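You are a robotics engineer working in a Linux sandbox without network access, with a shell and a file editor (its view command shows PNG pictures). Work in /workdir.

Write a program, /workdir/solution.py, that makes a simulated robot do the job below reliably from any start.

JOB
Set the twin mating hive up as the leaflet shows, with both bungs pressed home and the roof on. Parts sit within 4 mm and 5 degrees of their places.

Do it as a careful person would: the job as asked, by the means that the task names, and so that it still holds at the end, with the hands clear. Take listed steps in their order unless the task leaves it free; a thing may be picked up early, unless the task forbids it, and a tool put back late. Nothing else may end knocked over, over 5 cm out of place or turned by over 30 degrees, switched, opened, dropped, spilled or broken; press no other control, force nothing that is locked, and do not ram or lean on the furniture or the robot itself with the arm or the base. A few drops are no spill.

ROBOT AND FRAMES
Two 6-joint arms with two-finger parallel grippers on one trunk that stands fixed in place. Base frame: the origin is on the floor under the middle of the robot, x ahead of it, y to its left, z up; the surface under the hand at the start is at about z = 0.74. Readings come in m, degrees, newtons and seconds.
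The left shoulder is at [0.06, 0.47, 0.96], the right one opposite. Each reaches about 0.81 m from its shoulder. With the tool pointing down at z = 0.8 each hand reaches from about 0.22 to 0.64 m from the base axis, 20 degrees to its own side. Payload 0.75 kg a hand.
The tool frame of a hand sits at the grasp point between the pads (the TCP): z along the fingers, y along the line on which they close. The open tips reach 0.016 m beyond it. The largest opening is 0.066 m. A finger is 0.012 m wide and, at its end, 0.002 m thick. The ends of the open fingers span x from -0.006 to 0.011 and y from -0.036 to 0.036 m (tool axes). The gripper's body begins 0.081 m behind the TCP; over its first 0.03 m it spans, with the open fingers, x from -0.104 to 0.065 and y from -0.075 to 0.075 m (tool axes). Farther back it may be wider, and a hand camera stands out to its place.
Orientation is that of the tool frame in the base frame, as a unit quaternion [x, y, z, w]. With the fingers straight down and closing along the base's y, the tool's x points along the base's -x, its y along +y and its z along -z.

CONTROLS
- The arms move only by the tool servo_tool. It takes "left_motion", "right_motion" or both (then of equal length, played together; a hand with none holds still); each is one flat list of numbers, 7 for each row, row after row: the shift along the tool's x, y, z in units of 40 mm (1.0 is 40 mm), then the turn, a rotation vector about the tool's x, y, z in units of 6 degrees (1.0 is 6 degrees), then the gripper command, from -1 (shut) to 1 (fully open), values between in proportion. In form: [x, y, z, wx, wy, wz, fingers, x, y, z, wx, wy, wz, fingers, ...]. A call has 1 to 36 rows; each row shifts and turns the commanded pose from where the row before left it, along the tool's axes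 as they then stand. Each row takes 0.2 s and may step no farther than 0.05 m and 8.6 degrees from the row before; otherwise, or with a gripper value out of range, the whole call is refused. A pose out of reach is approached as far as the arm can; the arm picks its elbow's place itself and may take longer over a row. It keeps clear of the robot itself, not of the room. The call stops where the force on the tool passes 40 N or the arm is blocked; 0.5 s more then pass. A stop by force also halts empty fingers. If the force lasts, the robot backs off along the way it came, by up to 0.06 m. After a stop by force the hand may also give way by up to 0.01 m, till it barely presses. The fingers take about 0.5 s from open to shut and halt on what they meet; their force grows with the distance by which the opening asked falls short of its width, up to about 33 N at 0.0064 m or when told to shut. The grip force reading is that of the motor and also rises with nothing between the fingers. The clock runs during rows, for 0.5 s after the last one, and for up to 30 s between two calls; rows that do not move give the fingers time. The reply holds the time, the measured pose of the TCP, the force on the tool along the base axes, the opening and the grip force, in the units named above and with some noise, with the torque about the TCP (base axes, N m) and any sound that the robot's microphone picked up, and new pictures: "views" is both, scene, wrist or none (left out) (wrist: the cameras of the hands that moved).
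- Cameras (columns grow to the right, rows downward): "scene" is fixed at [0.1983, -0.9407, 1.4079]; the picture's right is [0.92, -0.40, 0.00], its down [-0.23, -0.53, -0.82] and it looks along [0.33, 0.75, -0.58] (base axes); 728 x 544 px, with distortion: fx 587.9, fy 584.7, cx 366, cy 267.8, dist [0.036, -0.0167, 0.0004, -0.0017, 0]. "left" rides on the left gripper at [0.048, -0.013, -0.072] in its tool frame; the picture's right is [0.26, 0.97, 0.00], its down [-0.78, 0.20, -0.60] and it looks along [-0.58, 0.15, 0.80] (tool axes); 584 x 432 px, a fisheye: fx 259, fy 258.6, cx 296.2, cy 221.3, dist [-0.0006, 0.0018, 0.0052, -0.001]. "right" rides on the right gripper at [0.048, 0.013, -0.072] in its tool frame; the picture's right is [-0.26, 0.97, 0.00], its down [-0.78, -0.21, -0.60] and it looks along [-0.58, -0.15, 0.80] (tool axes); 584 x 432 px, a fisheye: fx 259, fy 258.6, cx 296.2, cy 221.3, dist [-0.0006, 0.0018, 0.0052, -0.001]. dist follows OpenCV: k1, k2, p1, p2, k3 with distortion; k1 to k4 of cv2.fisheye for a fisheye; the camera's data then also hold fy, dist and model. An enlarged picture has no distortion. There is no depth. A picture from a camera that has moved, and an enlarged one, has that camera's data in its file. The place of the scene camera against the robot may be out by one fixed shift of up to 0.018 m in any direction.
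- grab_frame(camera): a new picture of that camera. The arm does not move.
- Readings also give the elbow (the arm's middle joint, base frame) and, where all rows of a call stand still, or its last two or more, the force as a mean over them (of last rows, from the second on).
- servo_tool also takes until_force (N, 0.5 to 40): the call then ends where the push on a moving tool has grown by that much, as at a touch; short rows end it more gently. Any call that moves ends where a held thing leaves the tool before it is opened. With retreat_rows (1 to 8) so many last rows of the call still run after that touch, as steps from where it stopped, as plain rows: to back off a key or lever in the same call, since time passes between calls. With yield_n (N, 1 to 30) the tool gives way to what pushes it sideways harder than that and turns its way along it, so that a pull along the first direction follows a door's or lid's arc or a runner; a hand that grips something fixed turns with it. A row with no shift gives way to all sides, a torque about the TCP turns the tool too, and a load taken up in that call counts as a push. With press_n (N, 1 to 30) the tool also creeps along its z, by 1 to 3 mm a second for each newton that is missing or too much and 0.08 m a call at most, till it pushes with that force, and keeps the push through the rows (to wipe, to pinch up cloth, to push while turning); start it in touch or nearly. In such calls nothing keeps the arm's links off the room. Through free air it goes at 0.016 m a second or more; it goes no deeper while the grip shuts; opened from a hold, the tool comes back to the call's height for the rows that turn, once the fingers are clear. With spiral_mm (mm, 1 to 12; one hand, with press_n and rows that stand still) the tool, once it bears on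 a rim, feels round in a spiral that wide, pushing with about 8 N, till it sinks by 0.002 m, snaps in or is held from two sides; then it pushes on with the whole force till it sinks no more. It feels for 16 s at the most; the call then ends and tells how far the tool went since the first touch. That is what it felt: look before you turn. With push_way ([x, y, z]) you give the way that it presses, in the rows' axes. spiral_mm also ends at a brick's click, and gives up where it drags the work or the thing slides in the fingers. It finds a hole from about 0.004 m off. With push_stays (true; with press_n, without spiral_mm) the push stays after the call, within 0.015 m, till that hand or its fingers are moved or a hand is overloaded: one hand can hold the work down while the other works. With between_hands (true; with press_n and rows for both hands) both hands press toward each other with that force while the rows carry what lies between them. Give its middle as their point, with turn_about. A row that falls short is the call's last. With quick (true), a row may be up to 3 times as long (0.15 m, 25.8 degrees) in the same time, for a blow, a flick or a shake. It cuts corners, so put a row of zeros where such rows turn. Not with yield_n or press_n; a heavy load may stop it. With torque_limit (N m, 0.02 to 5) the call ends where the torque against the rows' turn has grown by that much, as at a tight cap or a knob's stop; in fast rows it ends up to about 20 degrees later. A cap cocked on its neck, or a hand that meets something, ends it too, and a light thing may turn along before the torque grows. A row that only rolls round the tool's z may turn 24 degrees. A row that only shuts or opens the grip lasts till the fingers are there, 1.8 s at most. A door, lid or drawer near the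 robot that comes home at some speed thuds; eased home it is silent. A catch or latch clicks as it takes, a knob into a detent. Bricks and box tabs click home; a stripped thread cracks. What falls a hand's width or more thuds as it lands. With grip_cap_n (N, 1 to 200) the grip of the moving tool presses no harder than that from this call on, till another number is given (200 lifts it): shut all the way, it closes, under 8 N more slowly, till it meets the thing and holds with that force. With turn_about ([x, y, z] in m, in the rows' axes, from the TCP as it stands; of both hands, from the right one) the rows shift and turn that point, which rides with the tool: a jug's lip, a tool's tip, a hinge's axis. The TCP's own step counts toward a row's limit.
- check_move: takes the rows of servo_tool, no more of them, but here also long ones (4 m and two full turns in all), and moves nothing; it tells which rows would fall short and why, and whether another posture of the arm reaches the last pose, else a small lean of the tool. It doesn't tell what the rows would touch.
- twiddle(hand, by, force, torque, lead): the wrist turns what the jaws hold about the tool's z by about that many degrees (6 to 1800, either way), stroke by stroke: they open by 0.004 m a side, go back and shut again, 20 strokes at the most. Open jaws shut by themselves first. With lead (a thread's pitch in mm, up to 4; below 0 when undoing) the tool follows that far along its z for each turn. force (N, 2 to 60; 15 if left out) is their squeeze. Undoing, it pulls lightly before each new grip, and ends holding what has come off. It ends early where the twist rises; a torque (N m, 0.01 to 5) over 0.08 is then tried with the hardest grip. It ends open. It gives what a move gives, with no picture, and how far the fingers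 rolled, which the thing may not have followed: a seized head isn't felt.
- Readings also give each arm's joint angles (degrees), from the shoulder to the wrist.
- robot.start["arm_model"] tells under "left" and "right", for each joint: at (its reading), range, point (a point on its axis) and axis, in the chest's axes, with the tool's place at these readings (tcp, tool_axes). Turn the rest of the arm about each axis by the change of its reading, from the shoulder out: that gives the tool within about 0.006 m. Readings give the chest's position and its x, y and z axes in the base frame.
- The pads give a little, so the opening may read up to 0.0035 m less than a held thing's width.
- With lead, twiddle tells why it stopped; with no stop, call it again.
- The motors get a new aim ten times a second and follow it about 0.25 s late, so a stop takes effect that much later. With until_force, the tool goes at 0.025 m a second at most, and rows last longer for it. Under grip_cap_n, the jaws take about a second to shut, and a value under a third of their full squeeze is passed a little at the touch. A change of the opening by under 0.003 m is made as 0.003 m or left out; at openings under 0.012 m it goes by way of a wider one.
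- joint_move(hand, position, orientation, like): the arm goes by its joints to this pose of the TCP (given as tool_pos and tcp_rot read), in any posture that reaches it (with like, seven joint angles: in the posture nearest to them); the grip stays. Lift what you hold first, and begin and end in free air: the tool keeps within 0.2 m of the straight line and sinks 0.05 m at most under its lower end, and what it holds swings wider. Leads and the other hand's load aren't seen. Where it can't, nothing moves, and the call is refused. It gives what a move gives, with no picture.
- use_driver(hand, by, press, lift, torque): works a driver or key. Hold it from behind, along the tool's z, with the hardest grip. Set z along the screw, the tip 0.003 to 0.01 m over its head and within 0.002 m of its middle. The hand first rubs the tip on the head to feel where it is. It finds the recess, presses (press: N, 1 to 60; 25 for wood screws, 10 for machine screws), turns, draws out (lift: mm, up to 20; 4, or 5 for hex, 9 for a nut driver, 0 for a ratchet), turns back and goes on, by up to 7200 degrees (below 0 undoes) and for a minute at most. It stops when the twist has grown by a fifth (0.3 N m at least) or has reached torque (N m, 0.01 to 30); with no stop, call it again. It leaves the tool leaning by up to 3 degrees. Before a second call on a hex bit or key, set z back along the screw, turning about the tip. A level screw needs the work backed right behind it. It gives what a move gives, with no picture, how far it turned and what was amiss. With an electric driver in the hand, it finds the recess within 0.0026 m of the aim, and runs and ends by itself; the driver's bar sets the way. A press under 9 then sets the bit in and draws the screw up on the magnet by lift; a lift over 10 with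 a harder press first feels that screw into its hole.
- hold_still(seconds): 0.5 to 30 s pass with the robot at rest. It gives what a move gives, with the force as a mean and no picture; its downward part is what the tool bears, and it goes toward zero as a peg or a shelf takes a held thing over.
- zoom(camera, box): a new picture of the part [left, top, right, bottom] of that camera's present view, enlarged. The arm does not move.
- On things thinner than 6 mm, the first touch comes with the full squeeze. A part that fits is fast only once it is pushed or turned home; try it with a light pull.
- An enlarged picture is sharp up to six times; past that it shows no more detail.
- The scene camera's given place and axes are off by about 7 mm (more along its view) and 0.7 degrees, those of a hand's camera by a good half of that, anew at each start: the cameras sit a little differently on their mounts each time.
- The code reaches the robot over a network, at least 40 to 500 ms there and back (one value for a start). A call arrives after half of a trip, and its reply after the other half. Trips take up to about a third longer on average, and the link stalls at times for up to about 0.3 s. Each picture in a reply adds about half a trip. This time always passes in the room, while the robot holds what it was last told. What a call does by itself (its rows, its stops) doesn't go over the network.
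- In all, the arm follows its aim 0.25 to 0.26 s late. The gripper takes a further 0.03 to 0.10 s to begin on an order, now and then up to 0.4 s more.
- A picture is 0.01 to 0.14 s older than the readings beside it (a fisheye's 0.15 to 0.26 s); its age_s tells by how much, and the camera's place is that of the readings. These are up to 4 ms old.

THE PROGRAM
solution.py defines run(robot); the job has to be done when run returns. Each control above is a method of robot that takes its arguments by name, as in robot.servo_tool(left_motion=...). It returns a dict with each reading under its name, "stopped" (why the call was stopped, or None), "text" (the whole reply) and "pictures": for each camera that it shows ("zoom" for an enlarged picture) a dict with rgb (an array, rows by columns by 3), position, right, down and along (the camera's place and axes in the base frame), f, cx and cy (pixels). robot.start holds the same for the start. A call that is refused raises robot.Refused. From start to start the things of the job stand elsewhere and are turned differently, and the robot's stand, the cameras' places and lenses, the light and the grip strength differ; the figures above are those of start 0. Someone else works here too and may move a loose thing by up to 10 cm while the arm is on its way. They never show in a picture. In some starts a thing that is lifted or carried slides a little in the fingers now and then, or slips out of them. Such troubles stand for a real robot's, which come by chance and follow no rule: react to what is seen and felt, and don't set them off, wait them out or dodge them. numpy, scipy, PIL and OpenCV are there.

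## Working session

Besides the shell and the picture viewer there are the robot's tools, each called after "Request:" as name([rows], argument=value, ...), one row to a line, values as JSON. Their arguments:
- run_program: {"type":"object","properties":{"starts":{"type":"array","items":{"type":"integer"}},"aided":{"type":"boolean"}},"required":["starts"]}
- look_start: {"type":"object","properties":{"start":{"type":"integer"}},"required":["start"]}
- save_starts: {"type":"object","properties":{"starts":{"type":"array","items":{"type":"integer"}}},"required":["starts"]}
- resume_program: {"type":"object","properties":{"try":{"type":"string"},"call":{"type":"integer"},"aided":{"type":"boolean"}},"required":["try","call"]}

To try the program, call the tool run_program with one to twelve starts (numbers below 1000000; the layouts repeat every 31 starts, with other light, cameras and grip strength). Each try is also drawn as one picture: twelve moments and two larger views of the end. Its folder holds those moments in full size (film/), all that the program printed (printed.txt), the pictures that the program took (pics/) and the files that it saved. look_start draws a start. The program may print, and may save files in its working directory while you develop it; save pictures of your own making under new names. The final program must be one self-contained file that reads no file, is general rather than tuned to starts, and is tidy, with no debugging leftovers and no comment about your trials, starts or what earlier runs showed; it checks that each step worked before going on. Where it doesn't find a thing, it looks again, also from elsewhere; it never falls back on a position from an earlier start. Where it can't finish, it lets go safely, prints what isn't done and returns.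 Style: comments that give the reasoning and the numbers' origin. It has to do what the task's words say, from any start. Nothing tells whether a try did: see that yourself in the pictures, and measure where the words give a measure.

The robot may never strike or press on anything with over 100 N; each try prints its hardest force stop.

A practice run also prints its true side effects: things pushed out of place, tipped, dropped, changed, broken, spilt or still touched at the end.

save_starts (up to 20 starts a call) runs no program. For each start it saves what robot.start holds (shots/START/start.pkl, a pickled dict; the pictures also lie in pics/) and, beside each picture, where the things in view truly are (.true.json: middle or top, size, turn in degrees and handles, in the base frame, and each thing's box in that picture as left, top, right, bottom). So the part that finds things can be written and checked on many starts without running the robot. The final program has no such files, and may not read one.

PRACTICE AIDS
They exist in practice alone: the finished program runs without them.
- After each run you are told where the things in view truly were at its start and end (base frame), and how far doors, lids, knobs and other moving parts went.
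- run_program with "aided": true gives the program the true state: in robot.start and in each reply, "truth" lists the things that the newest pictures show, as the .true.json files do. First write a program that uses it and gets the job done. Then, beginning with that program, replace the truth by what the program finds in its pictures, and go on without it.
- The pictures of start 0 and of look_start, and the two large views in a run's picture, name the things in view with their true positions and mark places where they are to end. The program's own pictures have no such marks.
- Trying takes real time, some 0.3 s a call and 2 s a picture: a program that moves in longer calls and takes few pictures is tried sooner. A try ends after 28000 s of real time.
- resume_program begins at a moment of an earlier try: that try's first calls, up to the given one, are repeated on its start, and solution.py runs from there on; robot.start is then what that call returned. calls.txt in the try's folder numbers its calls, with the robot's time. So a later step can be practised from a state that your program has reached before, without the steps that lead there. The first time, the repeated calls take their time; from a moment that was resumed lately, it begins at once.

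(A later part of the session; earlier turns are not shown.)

```bash
cd /workdir && cat src/62_search.py; sed -n 75,160p src/60_world.py
```

```text
# ---------------------------------------------------------------------------------------------
# Finding a thing whose place is unknown: poses are proposed where its colours show and no known
# thing explains them, and the best few are put to the test of the edges.
# ---------------------------------------------------------------------------------------------

# The labels that a kind's pixels mostly get, and those that they may get, lit or in shade.
MAIN_COLOURS = {"hive": (GREEN,), "roof": (SLATE,), "leaflet": (WHITE,), "flask": (BLUE,), "cover": (WOOD,),
                "feeder": (WHITE,), "slide": (YELLOW,), "bung": (CORK,), "frame": (WOOD, WAX), "full rack": (WOOD, WAX),
                **dict.fromkeys(("divider", "standing divider", "rack", "divider stand", "slide stand"), (BROWN, CORK))}
COLOURS = {kind: main + {"hive": (WOOD, BROWN), "roof": (GREEN, WOOD, BROWN, CORK, WHITE), "flask": (DARK,),
                         "leaflet": (SLATE, GREEN, WOOD, DARK), "feeder": (SLATE, DARK), "slide": (WAX,), "bung": (BROWN,),
                         "cover": (BROWN, CORK)}.get(kind, (WOOD, BROWN, CORK) + (YELLOW,) * (WAX in main))
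           for kind, main in MAIN_COLOURS.items()}
EXPLAINED = BLUE + 1


def level_spread(M, along_mm, up_mm, tip_deg, yaw_deg):
    """A covariance in a thing's own axes from spreads along and across the bench."""
    R = np.kron(np.eye(2), M[:3, :3])
    return R.T @ spread([along_mm, along_mm, up_mm], [tip_deg, tip_deg, yaw_deg]) @ R


class Search:
    """Looks through one picture for things that the world does not hold yet."""

    def __init__(self, world, picture):
        self.world, self.picture = world, picture
        self.labels = paint_labels(cv2.GaussianBlur(picture.rgb, (0, 0), 0.8), world.bench[picture.camera])

    def map_bench(self):
        """Notes where on the bench's plane its colour shows."""
        view = self.world.pose(f"{self.picture.camera} camera")
        seen = apply(inverse(view), BENCH_GRID.reshape(-1, 3))
        pixels = self.picture.project(seen)
        shown = np.flatnonzero(self.picture.inside(pixels) & (seen[:, 2] > 0.05))
        bare = cv2.medianBlur((self.labels == BENCH).astype(np.uint8), 5)[tuple(np.rint(pixels[shown]).astype(int).T[::-1])]
        found = np.zeros(BENCH_GRID.shape[:2], np.uint8)
        found.flat[shown] = bare
        self.world.bench_seen |= cv2.morphologyEx(found, cv2.MORPH_OPEN, np.ones((3, 3), np.uint8)) > 0

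    def unexplained(self, view):
        labels = self.labels.copy()
        for name in self.world.things:
            if name in self.world.seated and "hive" in self.world.missing:
                continue
            seen = inverse(view) @ self.world.pose(name)
            mask = np.zeros(labels.shape, np.uint8)
            for corners, _ in self.world.nodes[name].shape.pieces:
                points = apply(seen, corners * MM)
                if points[:, 2].min() > 0.02:
                    cv2.fillConvexPoly(mask, cv2.convexHull(np.rint(self.picture.project(points)).astype(np.int32)), 1)
            mask = cv2.dilate(mask, np.ones((5, 5), np.uint8))
            labels[(mask > 0) & np.isin(labels, COLOURS[kind_of(name)])] = EXPLAINED
        return np.pad(labels, 1, constant_values=EXPLAINED)

    def propose(self, kind, tumbled, count):
        """Poses at which the thing's silhouette is filled with its colours and ringed by others."""
        picture, rng, shape = self.picture, self.world.rng, self.world.shapes[kind]
        view = self.world.pose(f"{picture.camera} camera")
        labels = self.unexplained(view)
        low, high = self.world.bench_span(SURE_BENCH) + (shape.high - shape.low).min() / 3 * np.array([[1], [-1]])
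        inner_score, outer_score = np.full(EXPLAINED + 1, -1.0), np.full(EXPLAINED + 1, 0.3)
        inner_score[[DARK, EXPLAINED]], outer_score[[BENCH, DARK, EXPLAINED]] = -0.1, (0.6, 0.1, 0.2)
        main, inner = list(MAIN_COLOURS[kind]), shape.samples
        inner_score[list(COLOURS[kind])], outer_score[main] = 0.6, -0.6
        inner_score[main] = 1
        angles = np.arange(12) * np.pi / 6
        ways = np.stack([np.cos(angles), np.sin(angles)], 1)

        def label_at(pixels):
            x, y = np.clip(np.rint(pixels).astype(int) + 1, 0, picture.size + 1).T
            return labels[y, x].T

        def rate(poses):
            seen = inverse(view) @ poses
            hull = picture.project(apply(seen, shape.hull))
            rim = np.take_along_axis(hull, (hull @ ways.T).argmax(1)[..., None], 1)
            step = (2 + 0.004 * picture.f / np.maximum(seen[:, 2, 3], 0.03))[:, None, None]
            ring = np.concatenate([rim + step * ways, (rim + np.roll(rim, 1, 1) + step * (ways + np.roll(ways, 1, 0))) / 2], 1)
            spots = apply(poses, shape.centre[None])[:, 0, :2]
            off_bench = np.maximum(np.maximum(low - spots, spots - high), 0).sum(1)
            return (inner_score[label_at(picture.project(apply(seen, inner)))].mean(1) + outer_score[label_at(ring)].mean(1)
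                    - 20 * off_bench)

        def rested(R, lift):
            return TABLE_Z + lift - (R[:, 2] @ shape.hull.T).min(1)

        patches = cv2.erode(np.isin(labels, main).astype(np.uint8), np.ones((2, 2), np.uint8))
        rows, columns = np.nonzero(patches)
        if not len(rows):
            return []
        # Small patches get more than their share of seeds, so that a big one cannot crowd them out.
        crowd = cv2.blur(patches.astype(np.float32), (41, 41))[rows, columns] ** -0.7
        tries = 12000
        seeds = rng.choice(len(rows), tries, p=crowd / crowd.sum())
        rays = picture.rays(np.stack([columns[seeds], rows[seeds]], 1) - 1.0) @ view[:3, :3].T
        yaws = rng.uniform(-np.pi, np.pi, tries) / (8 if kind == "leaflet" else 1)      # the leaflet faces its reader
        R, lift = turn(2, yaws), np.zeros(tries)
        if tumbled:
            # Half of the seeds lie flat on the bench; the others lean or lie on something.
            R, half = R @ shape.rests[rng.choice(len(shape.rests), tries, p=shape.rest_odds)], tries // 2
            R[:half] = Rotation.from_rotvec(rng.normal(size=(half, 3)) * 0.3).as_matrix() @ R[:half]
            lift[:half] = tumbled * rng.uniform(0, 1, half) ** 2
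        spot = (R @ inner[rng.choice(len(inner), tries), :, None])[..., 0]
        place = view[:3, 3] + rays * ((rested(R, lift) + spot[:, 2] - view[2, 3]) / rays[:, 2])[:, None] - spot
        good = (rays[:, 2] < 0) & ((place[:, :2] > low - shape.radius) & (place[:, :2] < high + shape.radius)).all(1)
        poses, lift = pose(R, place)[good], lift[good]
        if not len(poses):
            return []
        rating = rate(poses)
        # The best seeds go on, but only so many from one place.
        best, taken = [], collections.Counter()
        for i in np.argsort(-rating)[:3000]:
            cell = tuple(poses[i, :2, 3] // shape.radius)
            taken[cell] += 1
            if taken[cell] <= (60 if tumbled else 12) and len(best) < 200:
                best.append(i)
        poses, lift, rating = poses[best], lift[best], rating[best]
        for scale in np.geomspace(1, 0.15, 40):
            turns = rng.normal(size=(len(poses), 3)) * scale * [0.3 * bool(tumbled), 0.3 * bool(tumbled), 0.3 - shape.radius * 0.8]
            R = Rotation.from_rotvec(turns).as_matrix() @ poses[:, :3, :3]
            place = apply(poses, shape.centre) - R @ shape.centre + rng.normal(size=(len(poses), 3)) * scale * shape.radius / 7
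            place[:, 2] = rested(R, lift)
            trial = rate(pose(R, place))
            poses[trial > rating], rating = pose(R, place)[trial > rating], np.maximum(trial, rating)
        chosen = []
        for i in np.argsort(-rating):
            if rating[i] > max(0.3, rating.max() - 0.45) and len(chosen) < count and all(
                    not self.alike(kind, poses[i], other) for other in chosen):
                chosen.append(poses[i])
        return chosen

    def alike(self, kind, A, B):
        centre = self.world.shapes[kind].centre
        if np.linalg.norm(apply(A, centre) - apply(B, centre)) > 0.008 + self.world.shapes[kind].radius / 10:
            return False
        if kind in ("bung", "flask"):
            return A[:3, 2] @ B[:3, 2] > 0.95
        angle = gap(A, B)[1] if kind in ("hive", "slide", "leaflet") else min(gap(A, B)[1], gap(A @ HALF_TURN, B)[1])
        return angle < 18 * DEG

    def find(self, kind, tumbled=0.0, hints=()):
        """The best matches, best first.  tumbled: it may lie any way up, and up to so high over the bench."""
        world, camera = self.world, f"{self.picture.camera} camera"
        guesses = [*hints, *self.propose(kind, tumbled, 16 if tumbled else 8)]
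        if kind == "hive":
            guesses += [M @ HALF_TURN for M in guesses[:2]]
        view, matches = world.pose(camera), []
        for M in guesses:
            # Whatever is in the hive has gone along with it.
            with world.imagining({"hive": M} if kind == "hive" else {}):
                others = world.bodies()
            # Along the bench the guess itself is the doubt; in height and tilt the camera's is, too.
            H = adjoint(inverse(M)) @ world.slope(camera)
            reach = 3 + 35 * world.shapes[kind].radius
            cov = level_spread(M, reach, *((3 + tumbled / MM / 2, 12, 12) if tumbled else (0.2, 0.1, 7)))
            upright = level_spread(M, 0, 1 / MM, 1 / DEG, 0)
            match = Match(self.picture, world.shapes[kind], inverse(view) @ M, cov + upright @ H @ world.cov @ H.T @ upright,
                          view, others, world.rng, tries=40)
            twins = [name for name in world.things if kind_of(name) == kind and np.linalg.norm(
                world.middle(name) - apply(view @ match.seen, match.shape.centre)) < 0.012]
            twins += [other for other_kind, other in world.phantoms if other_kind == kind and self.alike(kind, other, view @ match.seen)]
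            if match.count >= 20 and not twins:
                match.found, match.filled = view @ match.seen, match.fill(COLOURS[kind], world.bench[self.picture.camera])
                match.merit = match.score - 3 / np.sqrt(match.count) + 2 * (match.filled - 1)
                matches.append(match)
        return sorted(matches, key=lambda match: -match.merit)

    def set_fingers(self, hand):
        for side in (-1, 1):
            self.add(f"{hand} finger {side + 1}", hand, shift(y=side * self.arms[hand].opening / 2),
                     spread([0.1, 0.2, 0.1], 0.1), self.robot_shapes[side])

    def note(self, reply):
        """Takes in the readings of a reply."""
        self.heard += str(reply.get("heard", ""))
        for hand, arm in self.arms.items():
            read, angles = arm.read, arm.angles
            arm.note(reply)
            if not np.array_equal(read, arm.read):
                self.follow(hand, read, angles, np.exp(-np.linalg.norm(arm.angles - angles) / (50 * DEG)))
            self.set_fingers(hand)

    def reading_for(self, hand, tool):
        """What the hand has to read for it to truly lie at a pose."""
        arm, constants = self.arms[hand], self.nodes[f"{hand} constants"].local
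        error = difference(arm.read, self.pose(hand))
        angles = solve(tool @ inverse(motion(error)), hand)
        error += (arm_error(angles, hand) - arm_error(arm.angles, hand)) @ constants
        return tool @ inverse(motion(error))

    def bodies(self, without=None):
        """Everything that can hide something in a picture."""
        found = [(node.shape, self.pose(name)) for name, node in self.nodes.items() if node.shape and name != without]
        for hand, arm in self.arms.items():
            frames = links(arm.angles, hand)
            found += [(self.robot_shapes["palm"], self.pose(hand)), (self.robot_shapes["forearm"], frames[3]),
                      (self.robot_shapes["upper arm"], frames[1])]
        return found

    def bench_span(self, *more):
        """The corners of the rectangle round all that was seen of the bench."""
        spots = np.vstack([BENCH_GRID[self.bench_seen][:, :2], *more])
        return np.array([spots.min(0), spots.max(0)])

    def corners(self, *names):
        return np.vstack([apply(self.pose(name), self.nodes[name].shape.corners) for name in names])

    def middle(self, name):
        return apply(self.pose(name), self.nodes[name].shape.centre)

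    def footprint(self, name):
        return footprint(apply(self.pose(name), self.nodes[name].shape.hull))

    def shoot(self, camera, points=None, margin=0.015):
        """An enlarged picture that holds these points, or the whole view."""
        f, middle, size = self.lenses[camera]
        low, high = (np.zeros(2), size) if camera == "scene" else (middle - 0.72 * f, middle + 0.72 * f)
        if points is not None:
            seen = apply(inverse(self.pose(f"{camera} camera")), points)
            off_axis = np.linalg.norm(seen[:, :2], axis=1, keepdims=True)
            angle = np.arctan2(off_axis, seen[:, 2:])
            # The scene camera is nearly a pinhole; a fisheye's radius grows with the angle itself.
            pixels = middle + f * unit(seen[:, :2]) * (np.tan(np.minimum(angle, 1.3)) if camera == "scene"
                                                       else np.minimum(angle, 0.75))
            room = f * margin / np.median(np.linalg.norm(seen, axis=1))
            low, high = pixels.min(0) - room, pixels.max(0) + room
            half = np.minimum(np.maximum((high - low) / 2, size / 12), size / 2)     # sharp up to six times
            centre = np.clip((low + high) / 2, half, size - half)
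            low, high = centre - half, centre + half
        box = [int(value) for value in np.rint(np.r_[low, high])]
        picture = Picture(self.robot.zoom(camera=camera, box=box)["pictures"]["zoom"], camera)
        self.bench[camera] = bench_tint(picture, self.bench[camera])
        return picture

    def match(self, picture, name, extra=0):
        seen, H = self.relative(name, f"{picture.camera} camera")
        return Match(picture, self.nodes[name].shape, seen, H @ self.cov @ H.T + extra,
                     self.pose(f"{picture.camera} camera"), self.bodies(name), self.rng)

    def absorb(self, name, match, roughness=0):
        """A match is never better than a quarter of a pixel, nor than the shapes themselves."""
        seen, H = self.relative(name, f"{match.picture.camera} camera")
        blur = np.hypot(0.1 * MM, 0.25 * np.median(match.outline.pixel_size))
        surprise = difference(seen, match.measured[0]) + match.measured[1]
        noise = match.noise + spread(blur / MM, 0.1) + roughness
        # Its distance comes from its size in the picture, so a small thing far away is unsure in depth.
        noise[:3, :3] += np.outer(*[inverse(seen)[:3, 3] * 0.15 * MM / match.shape.radius] * 2)
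        # A measurement far off all expectation is more likely a little wrong than the belief is.
        oddness = surprise @ np.linalg.solve(H @ self.cov @ H.T + noise, surprise)
        self.update(H, surprise, noise * max(1, oddness / 15) ** 2)
```

```bash
cd /workdir && grep "frame 3\|frame:\|^REACH\|^TROUBLE" runs/026_start5/log.txt | cut -c1-175 | awk '/#8[78]/{f=1} f' | head -24; echo; grep "frame [23]\|frame:\|^REACH\|^TROUBLE\|divider" runs/026_start9/log.txt | cut -c1-175 | grep "#1[01][0-9]\|#1[23]0\|#18[4-9]\|#19[0-7]\|enter" | head -40; cd dev; S=420 python ov.py 026_start5 87 91 234 235r; cp ../v/a.png ../v/b.png;  S=420 python ov.py 026_start9 112 130 188 236
```

```text
   track #88 scene frame 3 True s0.86/1.33 n66 d (-0.0 0.0 0.0) (0.0 -0.0 -0.0)
REACH #88 right hive pinch(20 -66 92) w12 tilt38 err(-5 8 1) yaw0 tilt0/0
   track #91 right frame 3 False s0.86/1.47 n91 d (0.0 0.0 0.0) (0.0 0.0 0.0)
 LOSE #91 frame 3 err(-7 8 -0) yaw1 tilt0/0
TROUBLE #91 the frame 3 is not where it was
SEEK ['frame 3']
   find #97 scene f542 frame: [s0.56 f0.90 m-0.58 n75 (262 265)] [s0.49 f0.82 m-0.86 n78 (265 213)] [s0.36 f0.92 m-1.29 n127 (258 57)]
   find #98 scene f3222 frame: [s0.42 f0.75 m-1.31 n281 (261 349)] [s0.37 f0.66 m-1.60 n450 (256 264)] [s0.30 f0.72 m-1.79 n450 (259 303)]
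 enter frame 3 (261.0 348.6 740.0)(-88.9 -0.0 -0.0) err(-319 -8 -14) yaw-89 tilt0/0
   track #99 scene frame 3 True s0.38/-0.81 n56 s0.46/-0.56 n57 s0.47/-0.46 n57 d (-1.9 -0.2 0.0) (-0.0 -0.0 -1.1)
REACH #99 right hive pinch(20 -66 92) w12 tilt38 err(-5 8 1) yaw0 tilt0/0
REACH #133 left divider pinch(0 0 96) w6 tilt30 err(-8 9 -1) yaw1 tilt1/0
   track #136 left frame 3 None s0.27/-1.24 n217 s0.40/-0.64 n200 s0.39/-0.59 n204 d (0.0 0.0 0.0) (0.0 0.0 0.0)
   track #171 scene frame 3 None s0.39/-0.75 n57 s0.42/-0.75 n57 s0.45/-0.55 n56 d (0.0 0.0 0.0) (0.0 0.0 0.0)
REACH #171 left feeder 2 pinch(0 0 76) w32 tilt7 err(-9 8 -0) yaw1 tilt0/0
REACH #201 left feeder 1 pinch(15 0 76) w32 tilt22 err(-8 6 -0) yaw0 tilt0/0
   track #204 left frame 3 True s0.59/0.06 n192 s0.58/0.03 n191 d (-4.0 -0.5 -0.2) (-0.0 0.0 0.3)
   track #231 scene frame 3 None s0.22/-1.51 n96 s0.37/-0.88 n95 s0.37/-0.88 n95 d (0.0 0.0 0.0) (0.0 0.0 0.0)
REACH #231 left frame 3 pinch(0 0 87) w22 tilt30 err(-320 -3 -14) yaw-90 tilt0/0
   track #235 left frame 3 False s0.03/-2.10 n197 s0.40/-0.52 n201 s0.46/-0.36 n199 d (0.0 0.0 0.0) (0.0 0.0 0.0)
 LOSE #235 frame 3 err(-320 -3 -14) yaw-90 tilt0/0
TROUBLE #235 the frame 3 is not where it was
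SEEK ['frame 3']
   find #241 scene f542 frame: [s0.70 f0.95 m0.09 n37 (413 12)] [s0.53 f0.89 m-0.51 n30 (369 -2)] [s0.39 f0.97 m-1.13 n117 (258 103)]

 enter standing divider (388.8 411.8 740.0)(-179.4 -0.0 0.1) 
   track #104 scene frame 2 True s0.71/1.17 n65 s0.72/1.27 n65 d (-1.4 -12.6 1.4) (0.4 0.6 2.6)
   track #104 scene frame 3 True s0.75/1.34 n60 s0.76/1.41 n58 d (1.0 -0.5 0.4) (0.1 -0.8 -1.2)
   track #104 scene divider True s0.55/-0.50 n38 s0.61/-0.43 n36 d (0.0 0.0 -0.0) (0.0 -0.0 -0.0)
   track #105 scene frame 2 True s0.69/1.02 n67 s0.67/1.13 n67 d (-0.2 -1.7 0.2) (0.4 0.1 0.2)
   track #105 scene frame 3 True s0.75/1.36 n60 s0.72/1.31 n60 d (0.5 -0.3 0.2) (0.1 -0.3 -0.5)
   track #105 scene divider True s0.58/-0.56 n38 s0.53/-0.26 n36 s0.62/0.84 n66 d (-2.4 -6.5 36.4) (28.6 -2.3 11.9)
REACH #107 left divider pinch(0 0 96) w6 tilt44 err(-0 35 30) yaw11 tilt28/0
   track #110 left divider stand True s0.42/-0.45 n85 s0.45/-0.29 n84 s0.43/-0.29 n84 d (-0.1 -1.9 -0.4) (-0.1 -0.0 -0.2)
   track #110 left divider None s0.33/-0.70 n229 s0.19/-1.44 n194 s0.19/-1.50 n184 d (0.0 0.0 0.0) (0.0 0.0 0.0)
   track #112 left divider False s0.22/-1.33 n276 s0.13/-1.73 n260 s0.09/-1.94 n172 d (0.0 0.0 0.0) (0.0 0.0 0.0)
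 LOSE #112 divider err(1 35 30) yaw11 tilt28/0
TROUBLE #112 the divider is not where it was
   find #118 scene f530 divider: [s0.56 f0.92 m-0.24 n118 (702 -577)] [s0.69 f0.68 m-0.37 n36 (432 19)] [s0.60 f0.98 m-0.56 n65 (404 412)]
   find #119 scene f3183 divider: [s0.63 f1.00 m0.22 n394 (404 419)] [s0.63 f1.00 m0.21 n392 (404 419)] [s0.63 f1.00 m0.20 n392 (404 419)]
 enter divider (403.7 418.9 740.0)(179.9 -0.0 -0.0) err(-1 17 -8) yaw-0 tilt0/0
   track #120 scene frame 2 True s0.69/1.13 n65 s0.72/1.24 n64 d (-0.2 -0.2 0.0) (0.2 0.1 0.2)
   track #120 scene frame 3 True s0.77/1.43 n60 s0.75/1.51 n60 d (0.4 -0.3 0.2) (0.0 -0.3 -0.4)
   track #120 scene divider True s0.62/-0.14 n66 s0.69/-0.04 n65 d (-0.1 0.3 0.1) (0.0 0.0 -0.0)
REACH #120 left divider pinch(18 0 96) w6 tilt15 err(-1 16 -8) yaw-0 tilt0/0
   track #130 left divider False s0.85/1.37 n263 s0.85/1.37 n263 d (0.0 0.0 0.0) (0.0 0.0 0.0)
TROUBLE #130 the divider is not where it was
   track #185 scene frame 2 True s0.66/1.05 n64 s0.67/1.08 n64 d (-0.0 0.1 -0.0) (0.1 0.0 0.0)
   track #185 scene frame 3 True s0.73/1.38 n60 s0.73/1.31 n60 d (0.2 -0.5 0.3) (0.0 -0.2 -0.3)
REACH #185 left feeder 1 pinch(-40 0 76) w32 tilt22 err(-2 4 0) yaw0 tilt0/0
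   track #188 left frame 2 False s0.07/-1.99 n353 s1.00/2.87 n278 d (0.0 0.0 0.0) (0.0 0.0 0.0)
   track #188 left frame 3 False s0.78/1.22 n376 s0.77/1.23 n367 d (0.0 0.0 0.0) (0.0 0.0 0.0)
   track #188 left divider stand None s0.32/-1.06 n224 s0.32/-1.07 n228 s0.32/-1.05 n229 d (0.0 0.0 0.0) (0.0 0.0 0.0)
 LOSE #188 frame 2 err(-5 -4 5) yaw2 tilt1/0
 LOSE #188 frame 3 err(-1 1 2) yaw-6 tilt4/0
TROUBLE #188 the frame 2 is not where it was
   find #194 scene f530 frame: [s0.66 f0.99 m0.11 n117 (261 -2)] [s0.64 f0.99 m-0.13 n102 (262 172)] [s0.61 f0.95 m-0.25 n142 (262 -231)]
   find #195 scene f3146 frame: [s0.64 f0.91 m0.42 n90 (377 16)] [s0.60 f0.92 m-0.32 n450 (261 262)] [s0.58 f0.87 m-0.48 n450 (261 213)]
 enter frame 2 (378.1 38.4 740.0)(96.2 -0.0 -0.0) err(-202 -225 -14) yaw-84 tilt0/0
   find #195 scene f530 frame: [s0.66 f0.94 m-0.02 n116 (261 -3)] [s0.63 f1.00 m-0.13 n103 (262 172)] [s0.64 f0.99 m-0.24 n105 (261 215)]
   find #196 scene f3146 frame: [s0.62 f0.90 m0.36 n90 (377 17)] [s0.64 f0.89 m-0.16 n450 (260 282)] [s0.58 f0.86 m-0.42 n450 (261 272)]
 enter frame 3 (378.0 39.1 740.0)(96.1 -0.0 -0.0) err(-202 -224 -14) yaw-84 tilt0/0
REACH #197 left feeder 1 pinch(40 0 76) w32 tilt23 err(-3 4 0) yaw0 tilt0/0
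 enter frame 2 (260.8 80.8 740.0)(-90.3 -0.0 -0.1) err(-319 -182 -14) yaw90 tilt0/0
 enter frame 3 (381.3 13.0 740.0)(96.4 -0.0 0.0) err(-199 -250 -14) yaw-84 tilt0/0
```

View /workdir/v/b.png

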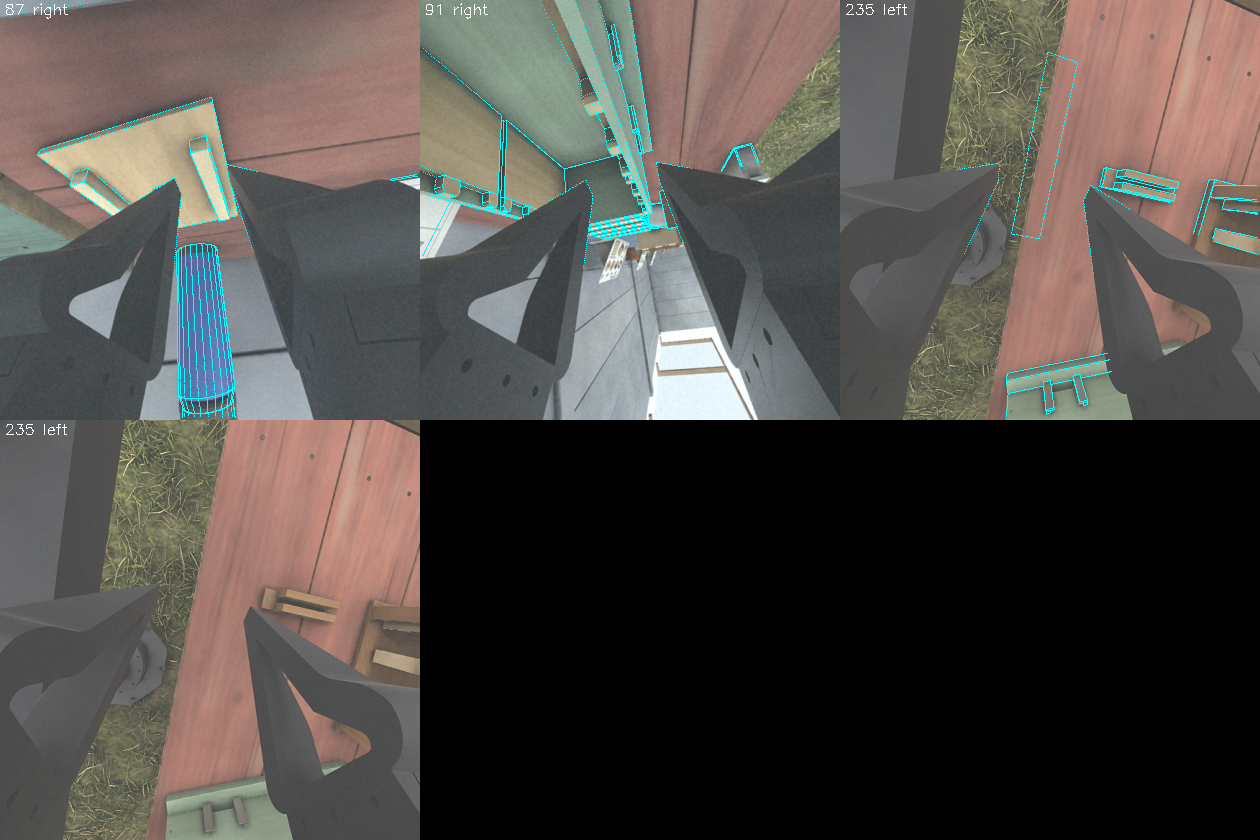

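View /workdir/v/a.png

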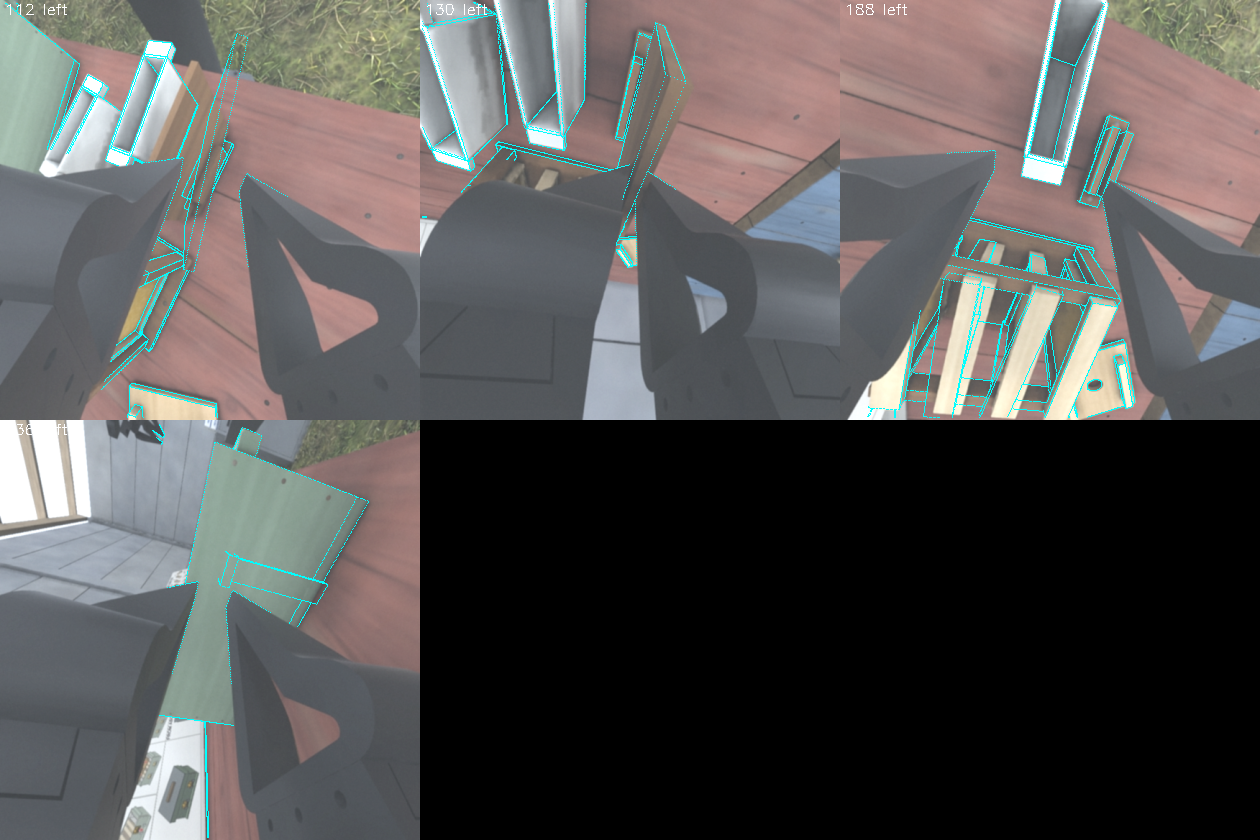

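```bash
cd /workdir && cat src/50_vision.py
```

```text
# ---------------------------------------------------------------------------------------------
# Seeing.  A thing's edges are drawn into the picture where they are expected; along a line across
# each of them the program looks for the change of colour that the shapes predict there.
# ---------------------------------------------------------------------------------------------

# Each paint's mean brightness, red against green and yellow against blue, all as logarithms and
# relative to the bench: a camera's colour cast drops out of such differences.
TINTS = np.array([
    (0.00, 0.00, 0.00), (0.08, -0.37, -0.15), (0.38, -0.17, 0.05), (-0.20, -0.11, 0.02), (0.06, -0.085, 0.09),
    (-0.15, -0.14, 0.22), (0.30, -0.28, -0.19), (0.30, -0.13, 0.55), (0.25, -0.32, -0.26), (-0.05, -0.32, -0.15),
    (-0.40, -0.29, -0.23), (0.10, -0.29, -0.20), (-0.15, -0.60, -0.80)], np.float32)
TINT_AXES = np.array([(1 / 3, 1 / 3, 1 / 3), (1, -1, 0), (0.5, 0.5, -1)], np.float32)
NO_EDGE = np.log(0.1)       # one edge point in ten fails to show even where the pose is right


class Picture:
    """An enlarged picture, which is a pinhole view with its camera's own axes."""

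    def __init__(self, data, camera):
        self.camera, self.f = camera, data["f"]
        self.middle = np.array([data["cx"], data["cy"]]) - 0.5
        self.rgb = cv2.GaussianBlur(data["rgb"].astype(np.float32), (0, 0), 0.7)
        self.size = np.array(self.rgb.shape[1::-1])

    def project(self, points):
        return self.middle + self.f * points[..., :2] / np.maximum(points[..., 2:], 1e-3)

    def rays(self, pixels):
        return np.concatenate([(pixels - self.middle) / self.f, np.ones_like(pixels[..., :1])], -1)

    def inside(self, pixels, margin=3):
        return ((pixels > margin) & (pixels < self.size - 1 - margin)).all(-1)

    def colours(self, pixels):
        return cv2.remap(self.rgb, pixels.astype(np.float32), None, cv2.INTER_LINEAR, borderMode=cv2.BORDER_REPLICATE)


def tint(rgb):
    return np.log(rgb + 1) @ TINT_AXES.T


def bench_tint(picture, before):
    """The bench is the one big red surface: a mean shift from its last known tint finds it again."""
    tints = tint(picture.rgb[::6, ::6]).reshape(-1, 3)
    for window in (0.09, 0.06, 0.05):
        near = np.linalg.norm(tints[:, 1:] - before[1:], axis=1) < window
        if near.mean() > 0.04:
            before = np.median(tints[near], axis=0)
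    return before


def paint_labels(rgb, bench):
    """Each pixel's likeliest paint.  Every paint is tried at several brightnesses, for a bright one clips."""
    paints = np.repeat([BENCH, GREEN, WOOD, BROWN, CORK, WAX, WHITE, YELLOW, SLATE, DARK, BLUE], 5)
    lights = np.tile([-0.5, -0.25, 0, 0.25, 0.5], len(paints) // 5)
    logs = np.linalg.solve(TINT_AXES, (bench + TINTS[paints] + np.outer(lights, [1, 0, 0])).T).T
    means = tint(np.minimum(np.exp(logs), 254)) - bench
    # The stronger a hue, the more it varies.
    weights = (np.array([0.13, 0.025, 0.02]) + abs(TINTS[paints] - TINTS[OTHER]) * [0, 0.06, 0.12]) ** -2
    terms = np.c_[weights, -2 * weights * means, (weights * means ** 2).sum(1) + (lights / 0.25) ** 2].astype(np.float32)
    labels = np.zeros(rgb.shape[:2], np.uint8)
    for row, tints in enumerate(tint(rgb) - bench.astype(np.float32)):
        misfit = np.c_[tints ** 2, tints, np.ones(len(tints), np.float32)] @ terms.T
        labels[row] = np.where(misfit.min(1) < 25, paints[misfit.argmin(1)], OTHER)
    return labels


def trace(bodies, view, rays):
    """Depth, body (-1 for the bench), paint and normal where rays from a camera first hit."""
    near = np.maximum(rays @ view[2, :3] / (TABLE_Z - view[2, 3]), 1e-3)
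    body, normal = np.full(len(rays), -1), np.tile(UP, (len(rays), 1))
    spots = view[:2, 3] + rays @ view[:2, :3].T / near[:, None]
    paint = np.where(((spots > SURE_BENCH[0]) & (spots < SURE_BENCH[1])).all(1), BENCH, OTHER)
    directions = unit(rays)
    for index, (shape, M) in enumerate(bodies):
        back = inverse(M) @ view
        centre = (shape.centre - back[:3, 3]) @ back[:3, :3]
        beyond = centre @ centre - shape.radius ** 2
        close = np.flatnonzero(directions @ centre > (np.sqrt(beyond) if beyond > 0 else -np.inf))
        if len(close):
            hit, face = shape.cast(back[:3, 3], rays[close] @ back[:3, :3].T)
            first = hit > near[close]
            close, face = close[first], face[first]
            near[close], body[close], paint[close] = hit[first], index, shape.paints[face]
            normal[close] = shape.normals[face] @ M[:3, :3].T
    return 1 / near, body, paint, normal


def density(x, sigma):
    return np.exp(-0.5 * ((x / sigma) ** 2).sum(-1)) / np.prod(np.sqrt(2 * np.pi) * sigma, axis=-1)


class Outline:
    """The visible edge points of a shape that lies at `seen` in the camera's frame."""

    def __init__(self, picture, shape, seen, view, others, most=450):
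        self.picture, self.seen = picture, seen
        points, tangents = apply(seen, shape.points), shape.tangents @ seen[:3, :3].T
        pixels = picture.project(points)
        along = picture.project(points + tangents * MM) - pixels
        # A point every three pixels is enough, and fewer where the thing fills the picture.
        rank = shape.ranks * 3 / np.clip(np.linalg.norm(along, axis=1), 1e-6, 3)
        keep = np.flatnonzero(picture.inside(pixels, 5) & (points[:, 2] > 0.015) & (rank < 1))
        keep = keep[np.argsort(rank[keep])[:5 * most]]
        bodies = [(shape, view @ seen)] + others
        across = unit(along[:, ::-1] * [-1, 1])
        depth = np.maximum(*(trace(bodies, view, picture.rays(pixels[keep] + side * 0.02 * across[keep]))[0]
                             for side in (-1, 1)))
        keep = keep[depth > points[keep, 2] - 0.4 * MM][:2 * most]
        (depth_a, body_a, paint_a, normal_a), (depth_b, body_b, paint_b, normal_b) = (
            trace(bodies, view, picture.rays(pixels[keep] + side * 1.5 * across[keep])) for side in (-1, 1))
        own_depth, slack = points[keep, 2], 2 * MM + 8 * points[keep, 2] / picture.f
        shows = (paint_a != paint_b) | ((normal_a * normal_b).sum(1) < 0.8) | (abs(depth_a - depth_b) > slack)
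        covered = ((body_a != 0) & (depth_a < own_depth - slack)) | ((body_b != 0) & (depth_b < own_depth - slack))
        good = np.flatnonzero(shows & ~covered)[:most]
        keep = keep[good]
        self.paints = np.stack([paint_a[good], paint_b[good]], 1)
        self.pixels, self.across, self.count = pixels[keep], across[keep], len(keep)
        self.pixel_size = points[keep, 2] / picture.f
        # How far each point moves across its edge for a small motion of the thing.
        pull = np.c_[self.across, -(self.across * picture.rays(self.pixels)[:, :2]).sum(1)] / self.pixel_size[:, None]
        pull = pull @ seen[:3, :3]
        self.points = shape.points[keep]
        self.slopes = np.c_[pull, np.cross(self.points, pull)]

    def search(self, reach, kept=6):
        """Finds the likeliest edges on each line: their offsets, and the log odds that they are the thing's."""
        steps = np.arange(-reach - 3, reach + 4.0)
        line = self.pixels[:, None] + self.across[:, None] * steps[:, None]
        beside = 1.5 * self.across[:, None, ::-1] * [-1, 1]
        rgb = sum(self.picture.colours(line + side * beside) for side in (-1, 0, 1)) / 3
        strength = np.linalg.norm(rgb[:, 3:-1] - rgb[:, 1:-3], axis=2)
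        before, at, after = strength[:, :-2], strength[:, 1:-1], strength[:, 2:]
        rows, columns = np.nonzero((at > before) & (at >= after) & (at > 2) & self.picture.inside(line[:, 3:-3]))
        before, at, after = before[rows, columns], at[rows, columns], after[rows, columns]
        change = tint(rgb[rows, columns + 5]) - tint(rgb[rows, columns + 1])
        expected = (TINTS[self.paints[:, 1]] - TINTS[self.paints[:, 0]])[rows]
        # Shading changes brightness much and hue little; so near an edge, blur leaves about 0.7 of a contrast.
        sigma = np.array([0.35, 0.018, 0.025]) + abs(expected) * [0, 0.25, 0.25] + abs(change[:, :1]) * [0.2, 0.04, 0.07]
        sigma[np.maximum(rgb[rows, columns + 5], rgb[rows, columns + 1]).max(1) > 240] += 0, 0.05, 0.07     # clipped
        sigma[(self.paints == OTHER).any(1)[rows]] = 0.4, 0.2, 0.2
        clutter = 0.6 * density(change, np.array([0.04, 0.012, 0.016])) + 0.4 * density(change, np.array([0.35, 0.12, 0.12]))
        odds, offsets = np.full((2, self.count, 2 * reach + 1), NO_EDGE)
        odds[rows, columns] = np.minimum(np.log(0.1 + density(change - 0.7 * expected, sigma) / (clutter + 0.05)), 3)
        offsets[rows, columns] = columns - reach + 0.5 * (before - after) / (before - 2 * at + after)
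        best = np.argsort(-odds, axis=1)[:, :kept]
        self.offsets, self.odds = np.take_along_axis(offsets, best, 1), np.take_along_axis(odds, best, 1)

    def nearest(self, moves, blur):
        """For points moved across their edges (lines by cases): each one's score and edge."""
        scores = self.odds[:, None] - 0.5 * ((self.offsets[:, None] - moves[..., None]) / blur) ** 2
        return np.maximum(scores.max(2), NO_EDGE), np.take_along_axis(self.offsets, scores.argmax(2), 1)

    def share(self):
        """The weight of one point: neighbours on an edge err together, so they count as fewer."""
        return min(0.25, 40 / self.count)

    def climb(self, root, start, tries, rng):
        """The best pose within a prior, from many first guesses at once.

        Poses are in the prior's own units: root turns them into motions.  The outline was drawn at
        start.  Edges attract from far at first and from ever nearer later.
        """
        slopes = self.slopes @ root
        width = np.sqrt((slopes ** 2).sum(1).mean() + ((slopes @ start) ** 2).mean())
        reach = int(np.clip(3 * width + 2, 4, 130))
        self.search(reach, 4 + reach // 10)
        guesses = np.vstack([start, rng.normal(size=(tries, 6)) * 1.2])
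        products = (slopes[:, :, None] * slopes[:, None]).reshape(-1, 36)
        lines, grid = np.arange(self.count)[:, None], np.arange(-reach, reach + 1.0)
        for blur in np.geomspace(max(width / 5, 1), max(width / 25, 0.6), 4):
            table, targets = self.nearest(np.tile(grid, (self.count, 1)), blur)
            for _ in range(3):
                cells = np.clip(np.rint(slopes @ (guesses - start).T).astype(int) + reach, 0, 2 * reach)
                scores = table[lines, cells]
                weights = (1 - np.exp(NO_EDGE - scores)).T * self.share() / blur ** 2
                total = self.share() * scores.sum(0) - 0.5 * (guesses ** 2).sum(1)
                pulls = (weights * (targets[lines, cells].T + slopes @ start)) @ slopes
                guesses = np.linalg.solve((weights @ products).reshape(-1, 6, 6) + np.eye(6), pulls[..., None])[..., 0]
            guesses = guesses[np.argsort(-total)[:max(len(guesses) // 2, 1)]]
        return guesses[0], np.sqrt(((slopes @ (guesses[0] - start)) ** 2).mean())


class Match:
    """Where a thing is in a picture, given where it was expected (a pose and its covariance)."""

    def __init__(self, picture, shape, seen, cov, view, others, rng, rounds=4, tries=120):
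        values, vectors = np.linalg.eigh(cov)
        root = vectors * np.sqrt(np.maximum(values, 1e-14))
        self.seen, self.count, self.support, self.score = seen, 0, 0.0, -np.inf
        self.picture, self.shape, self.view, self.others = picture, shape, view, others
        guess = np.zeros(6)
        for _ in range(rounds):
            outline = Outline(picture, shape, seen @ motion(root @ guess), view, others, 300)
            if outline.count < 12:
                return
            guess, moved = outline.climb(root, guess, tries, rng)
            if moved < 2:
                break
        outline = Outline(picture, shape, seen @ motion(root @ guess), view, others)
        if outline.count < 12:
            return
        outline.search(5, 3)
        slopes, start = outline.slopes @ root, guess
        for blur in (1.0, 0.7, 0.5, 0.5, 0.4, 0.4):
            # The shapes are true to about 0.15 mm, which shows in the closest pictures.
            noise = np.hypot(blur, 0.15 * MM / outline.pixel_size)
            scores, targets = (a[:, 0] for a in outline.nearest((slopes @ (guess - start))[:, None], noise[:, None, None]))
            weights = (1 - np.exp(NO_EDGE - scores)) * outline.share() / noise ** 2
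            guess = np.linalg.solve(slopes.T * weights @ slopes + np.eye(6), (weights * (targets + slopes @ start)) @ slopes)
        # A point supports the pose if its edge lies within what the picture and the shapes can tell.
        leeway = np.hypot(0.5, 0.4 * MM / outline.pixel_size)[:, None, None]
        scores = outline.nearest((slopes @ (guess - start))[:, None], leeway)[0][:, 0]
        self.outline, self.scores = outline, scores
        self.seen, self.count, self.support = outline.seen @ motion(root @ (guess - start)), outline.count, np.mean(scores > -0.5)
        self.score, self.surprise = scores.mean(), np.linalg.norm(guess)
        # What the edges alone say, without the expectation.
        information = outline.slopes.T * weights @ outline.slopes + np.linalg.inv(spread(200, 200))
        self.noise = np.linalg.inv(information)
        self.measured = outline.seen, self.noise @ ((weights * targets) @ outline.slopes)

    def fill(self, colours, bench):
        """The share of the thing's visible face that shows one of its colours."""
        pixels = self.picture.project(apply(self.seen, self.shape.corners))
        low, high = np.clip([pixels.min(0), pixels.max(0)], 0, self.picture.size - 1)
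        grid = np.stack(np.meshgrid(*np.linspace(low, high, 24).T), -1).reshape(-1, 2)
        bodies = [(self.shape, self.view @ self.seen)] + self.others
        grid = grid[trace(bodies, self.view, self.picture.rays(grid))[1] == 0]
        return np.isin(paint_labels(self.picture.colours(grid[None]), bench), colours).mean() if len(grid) else 0.0
```

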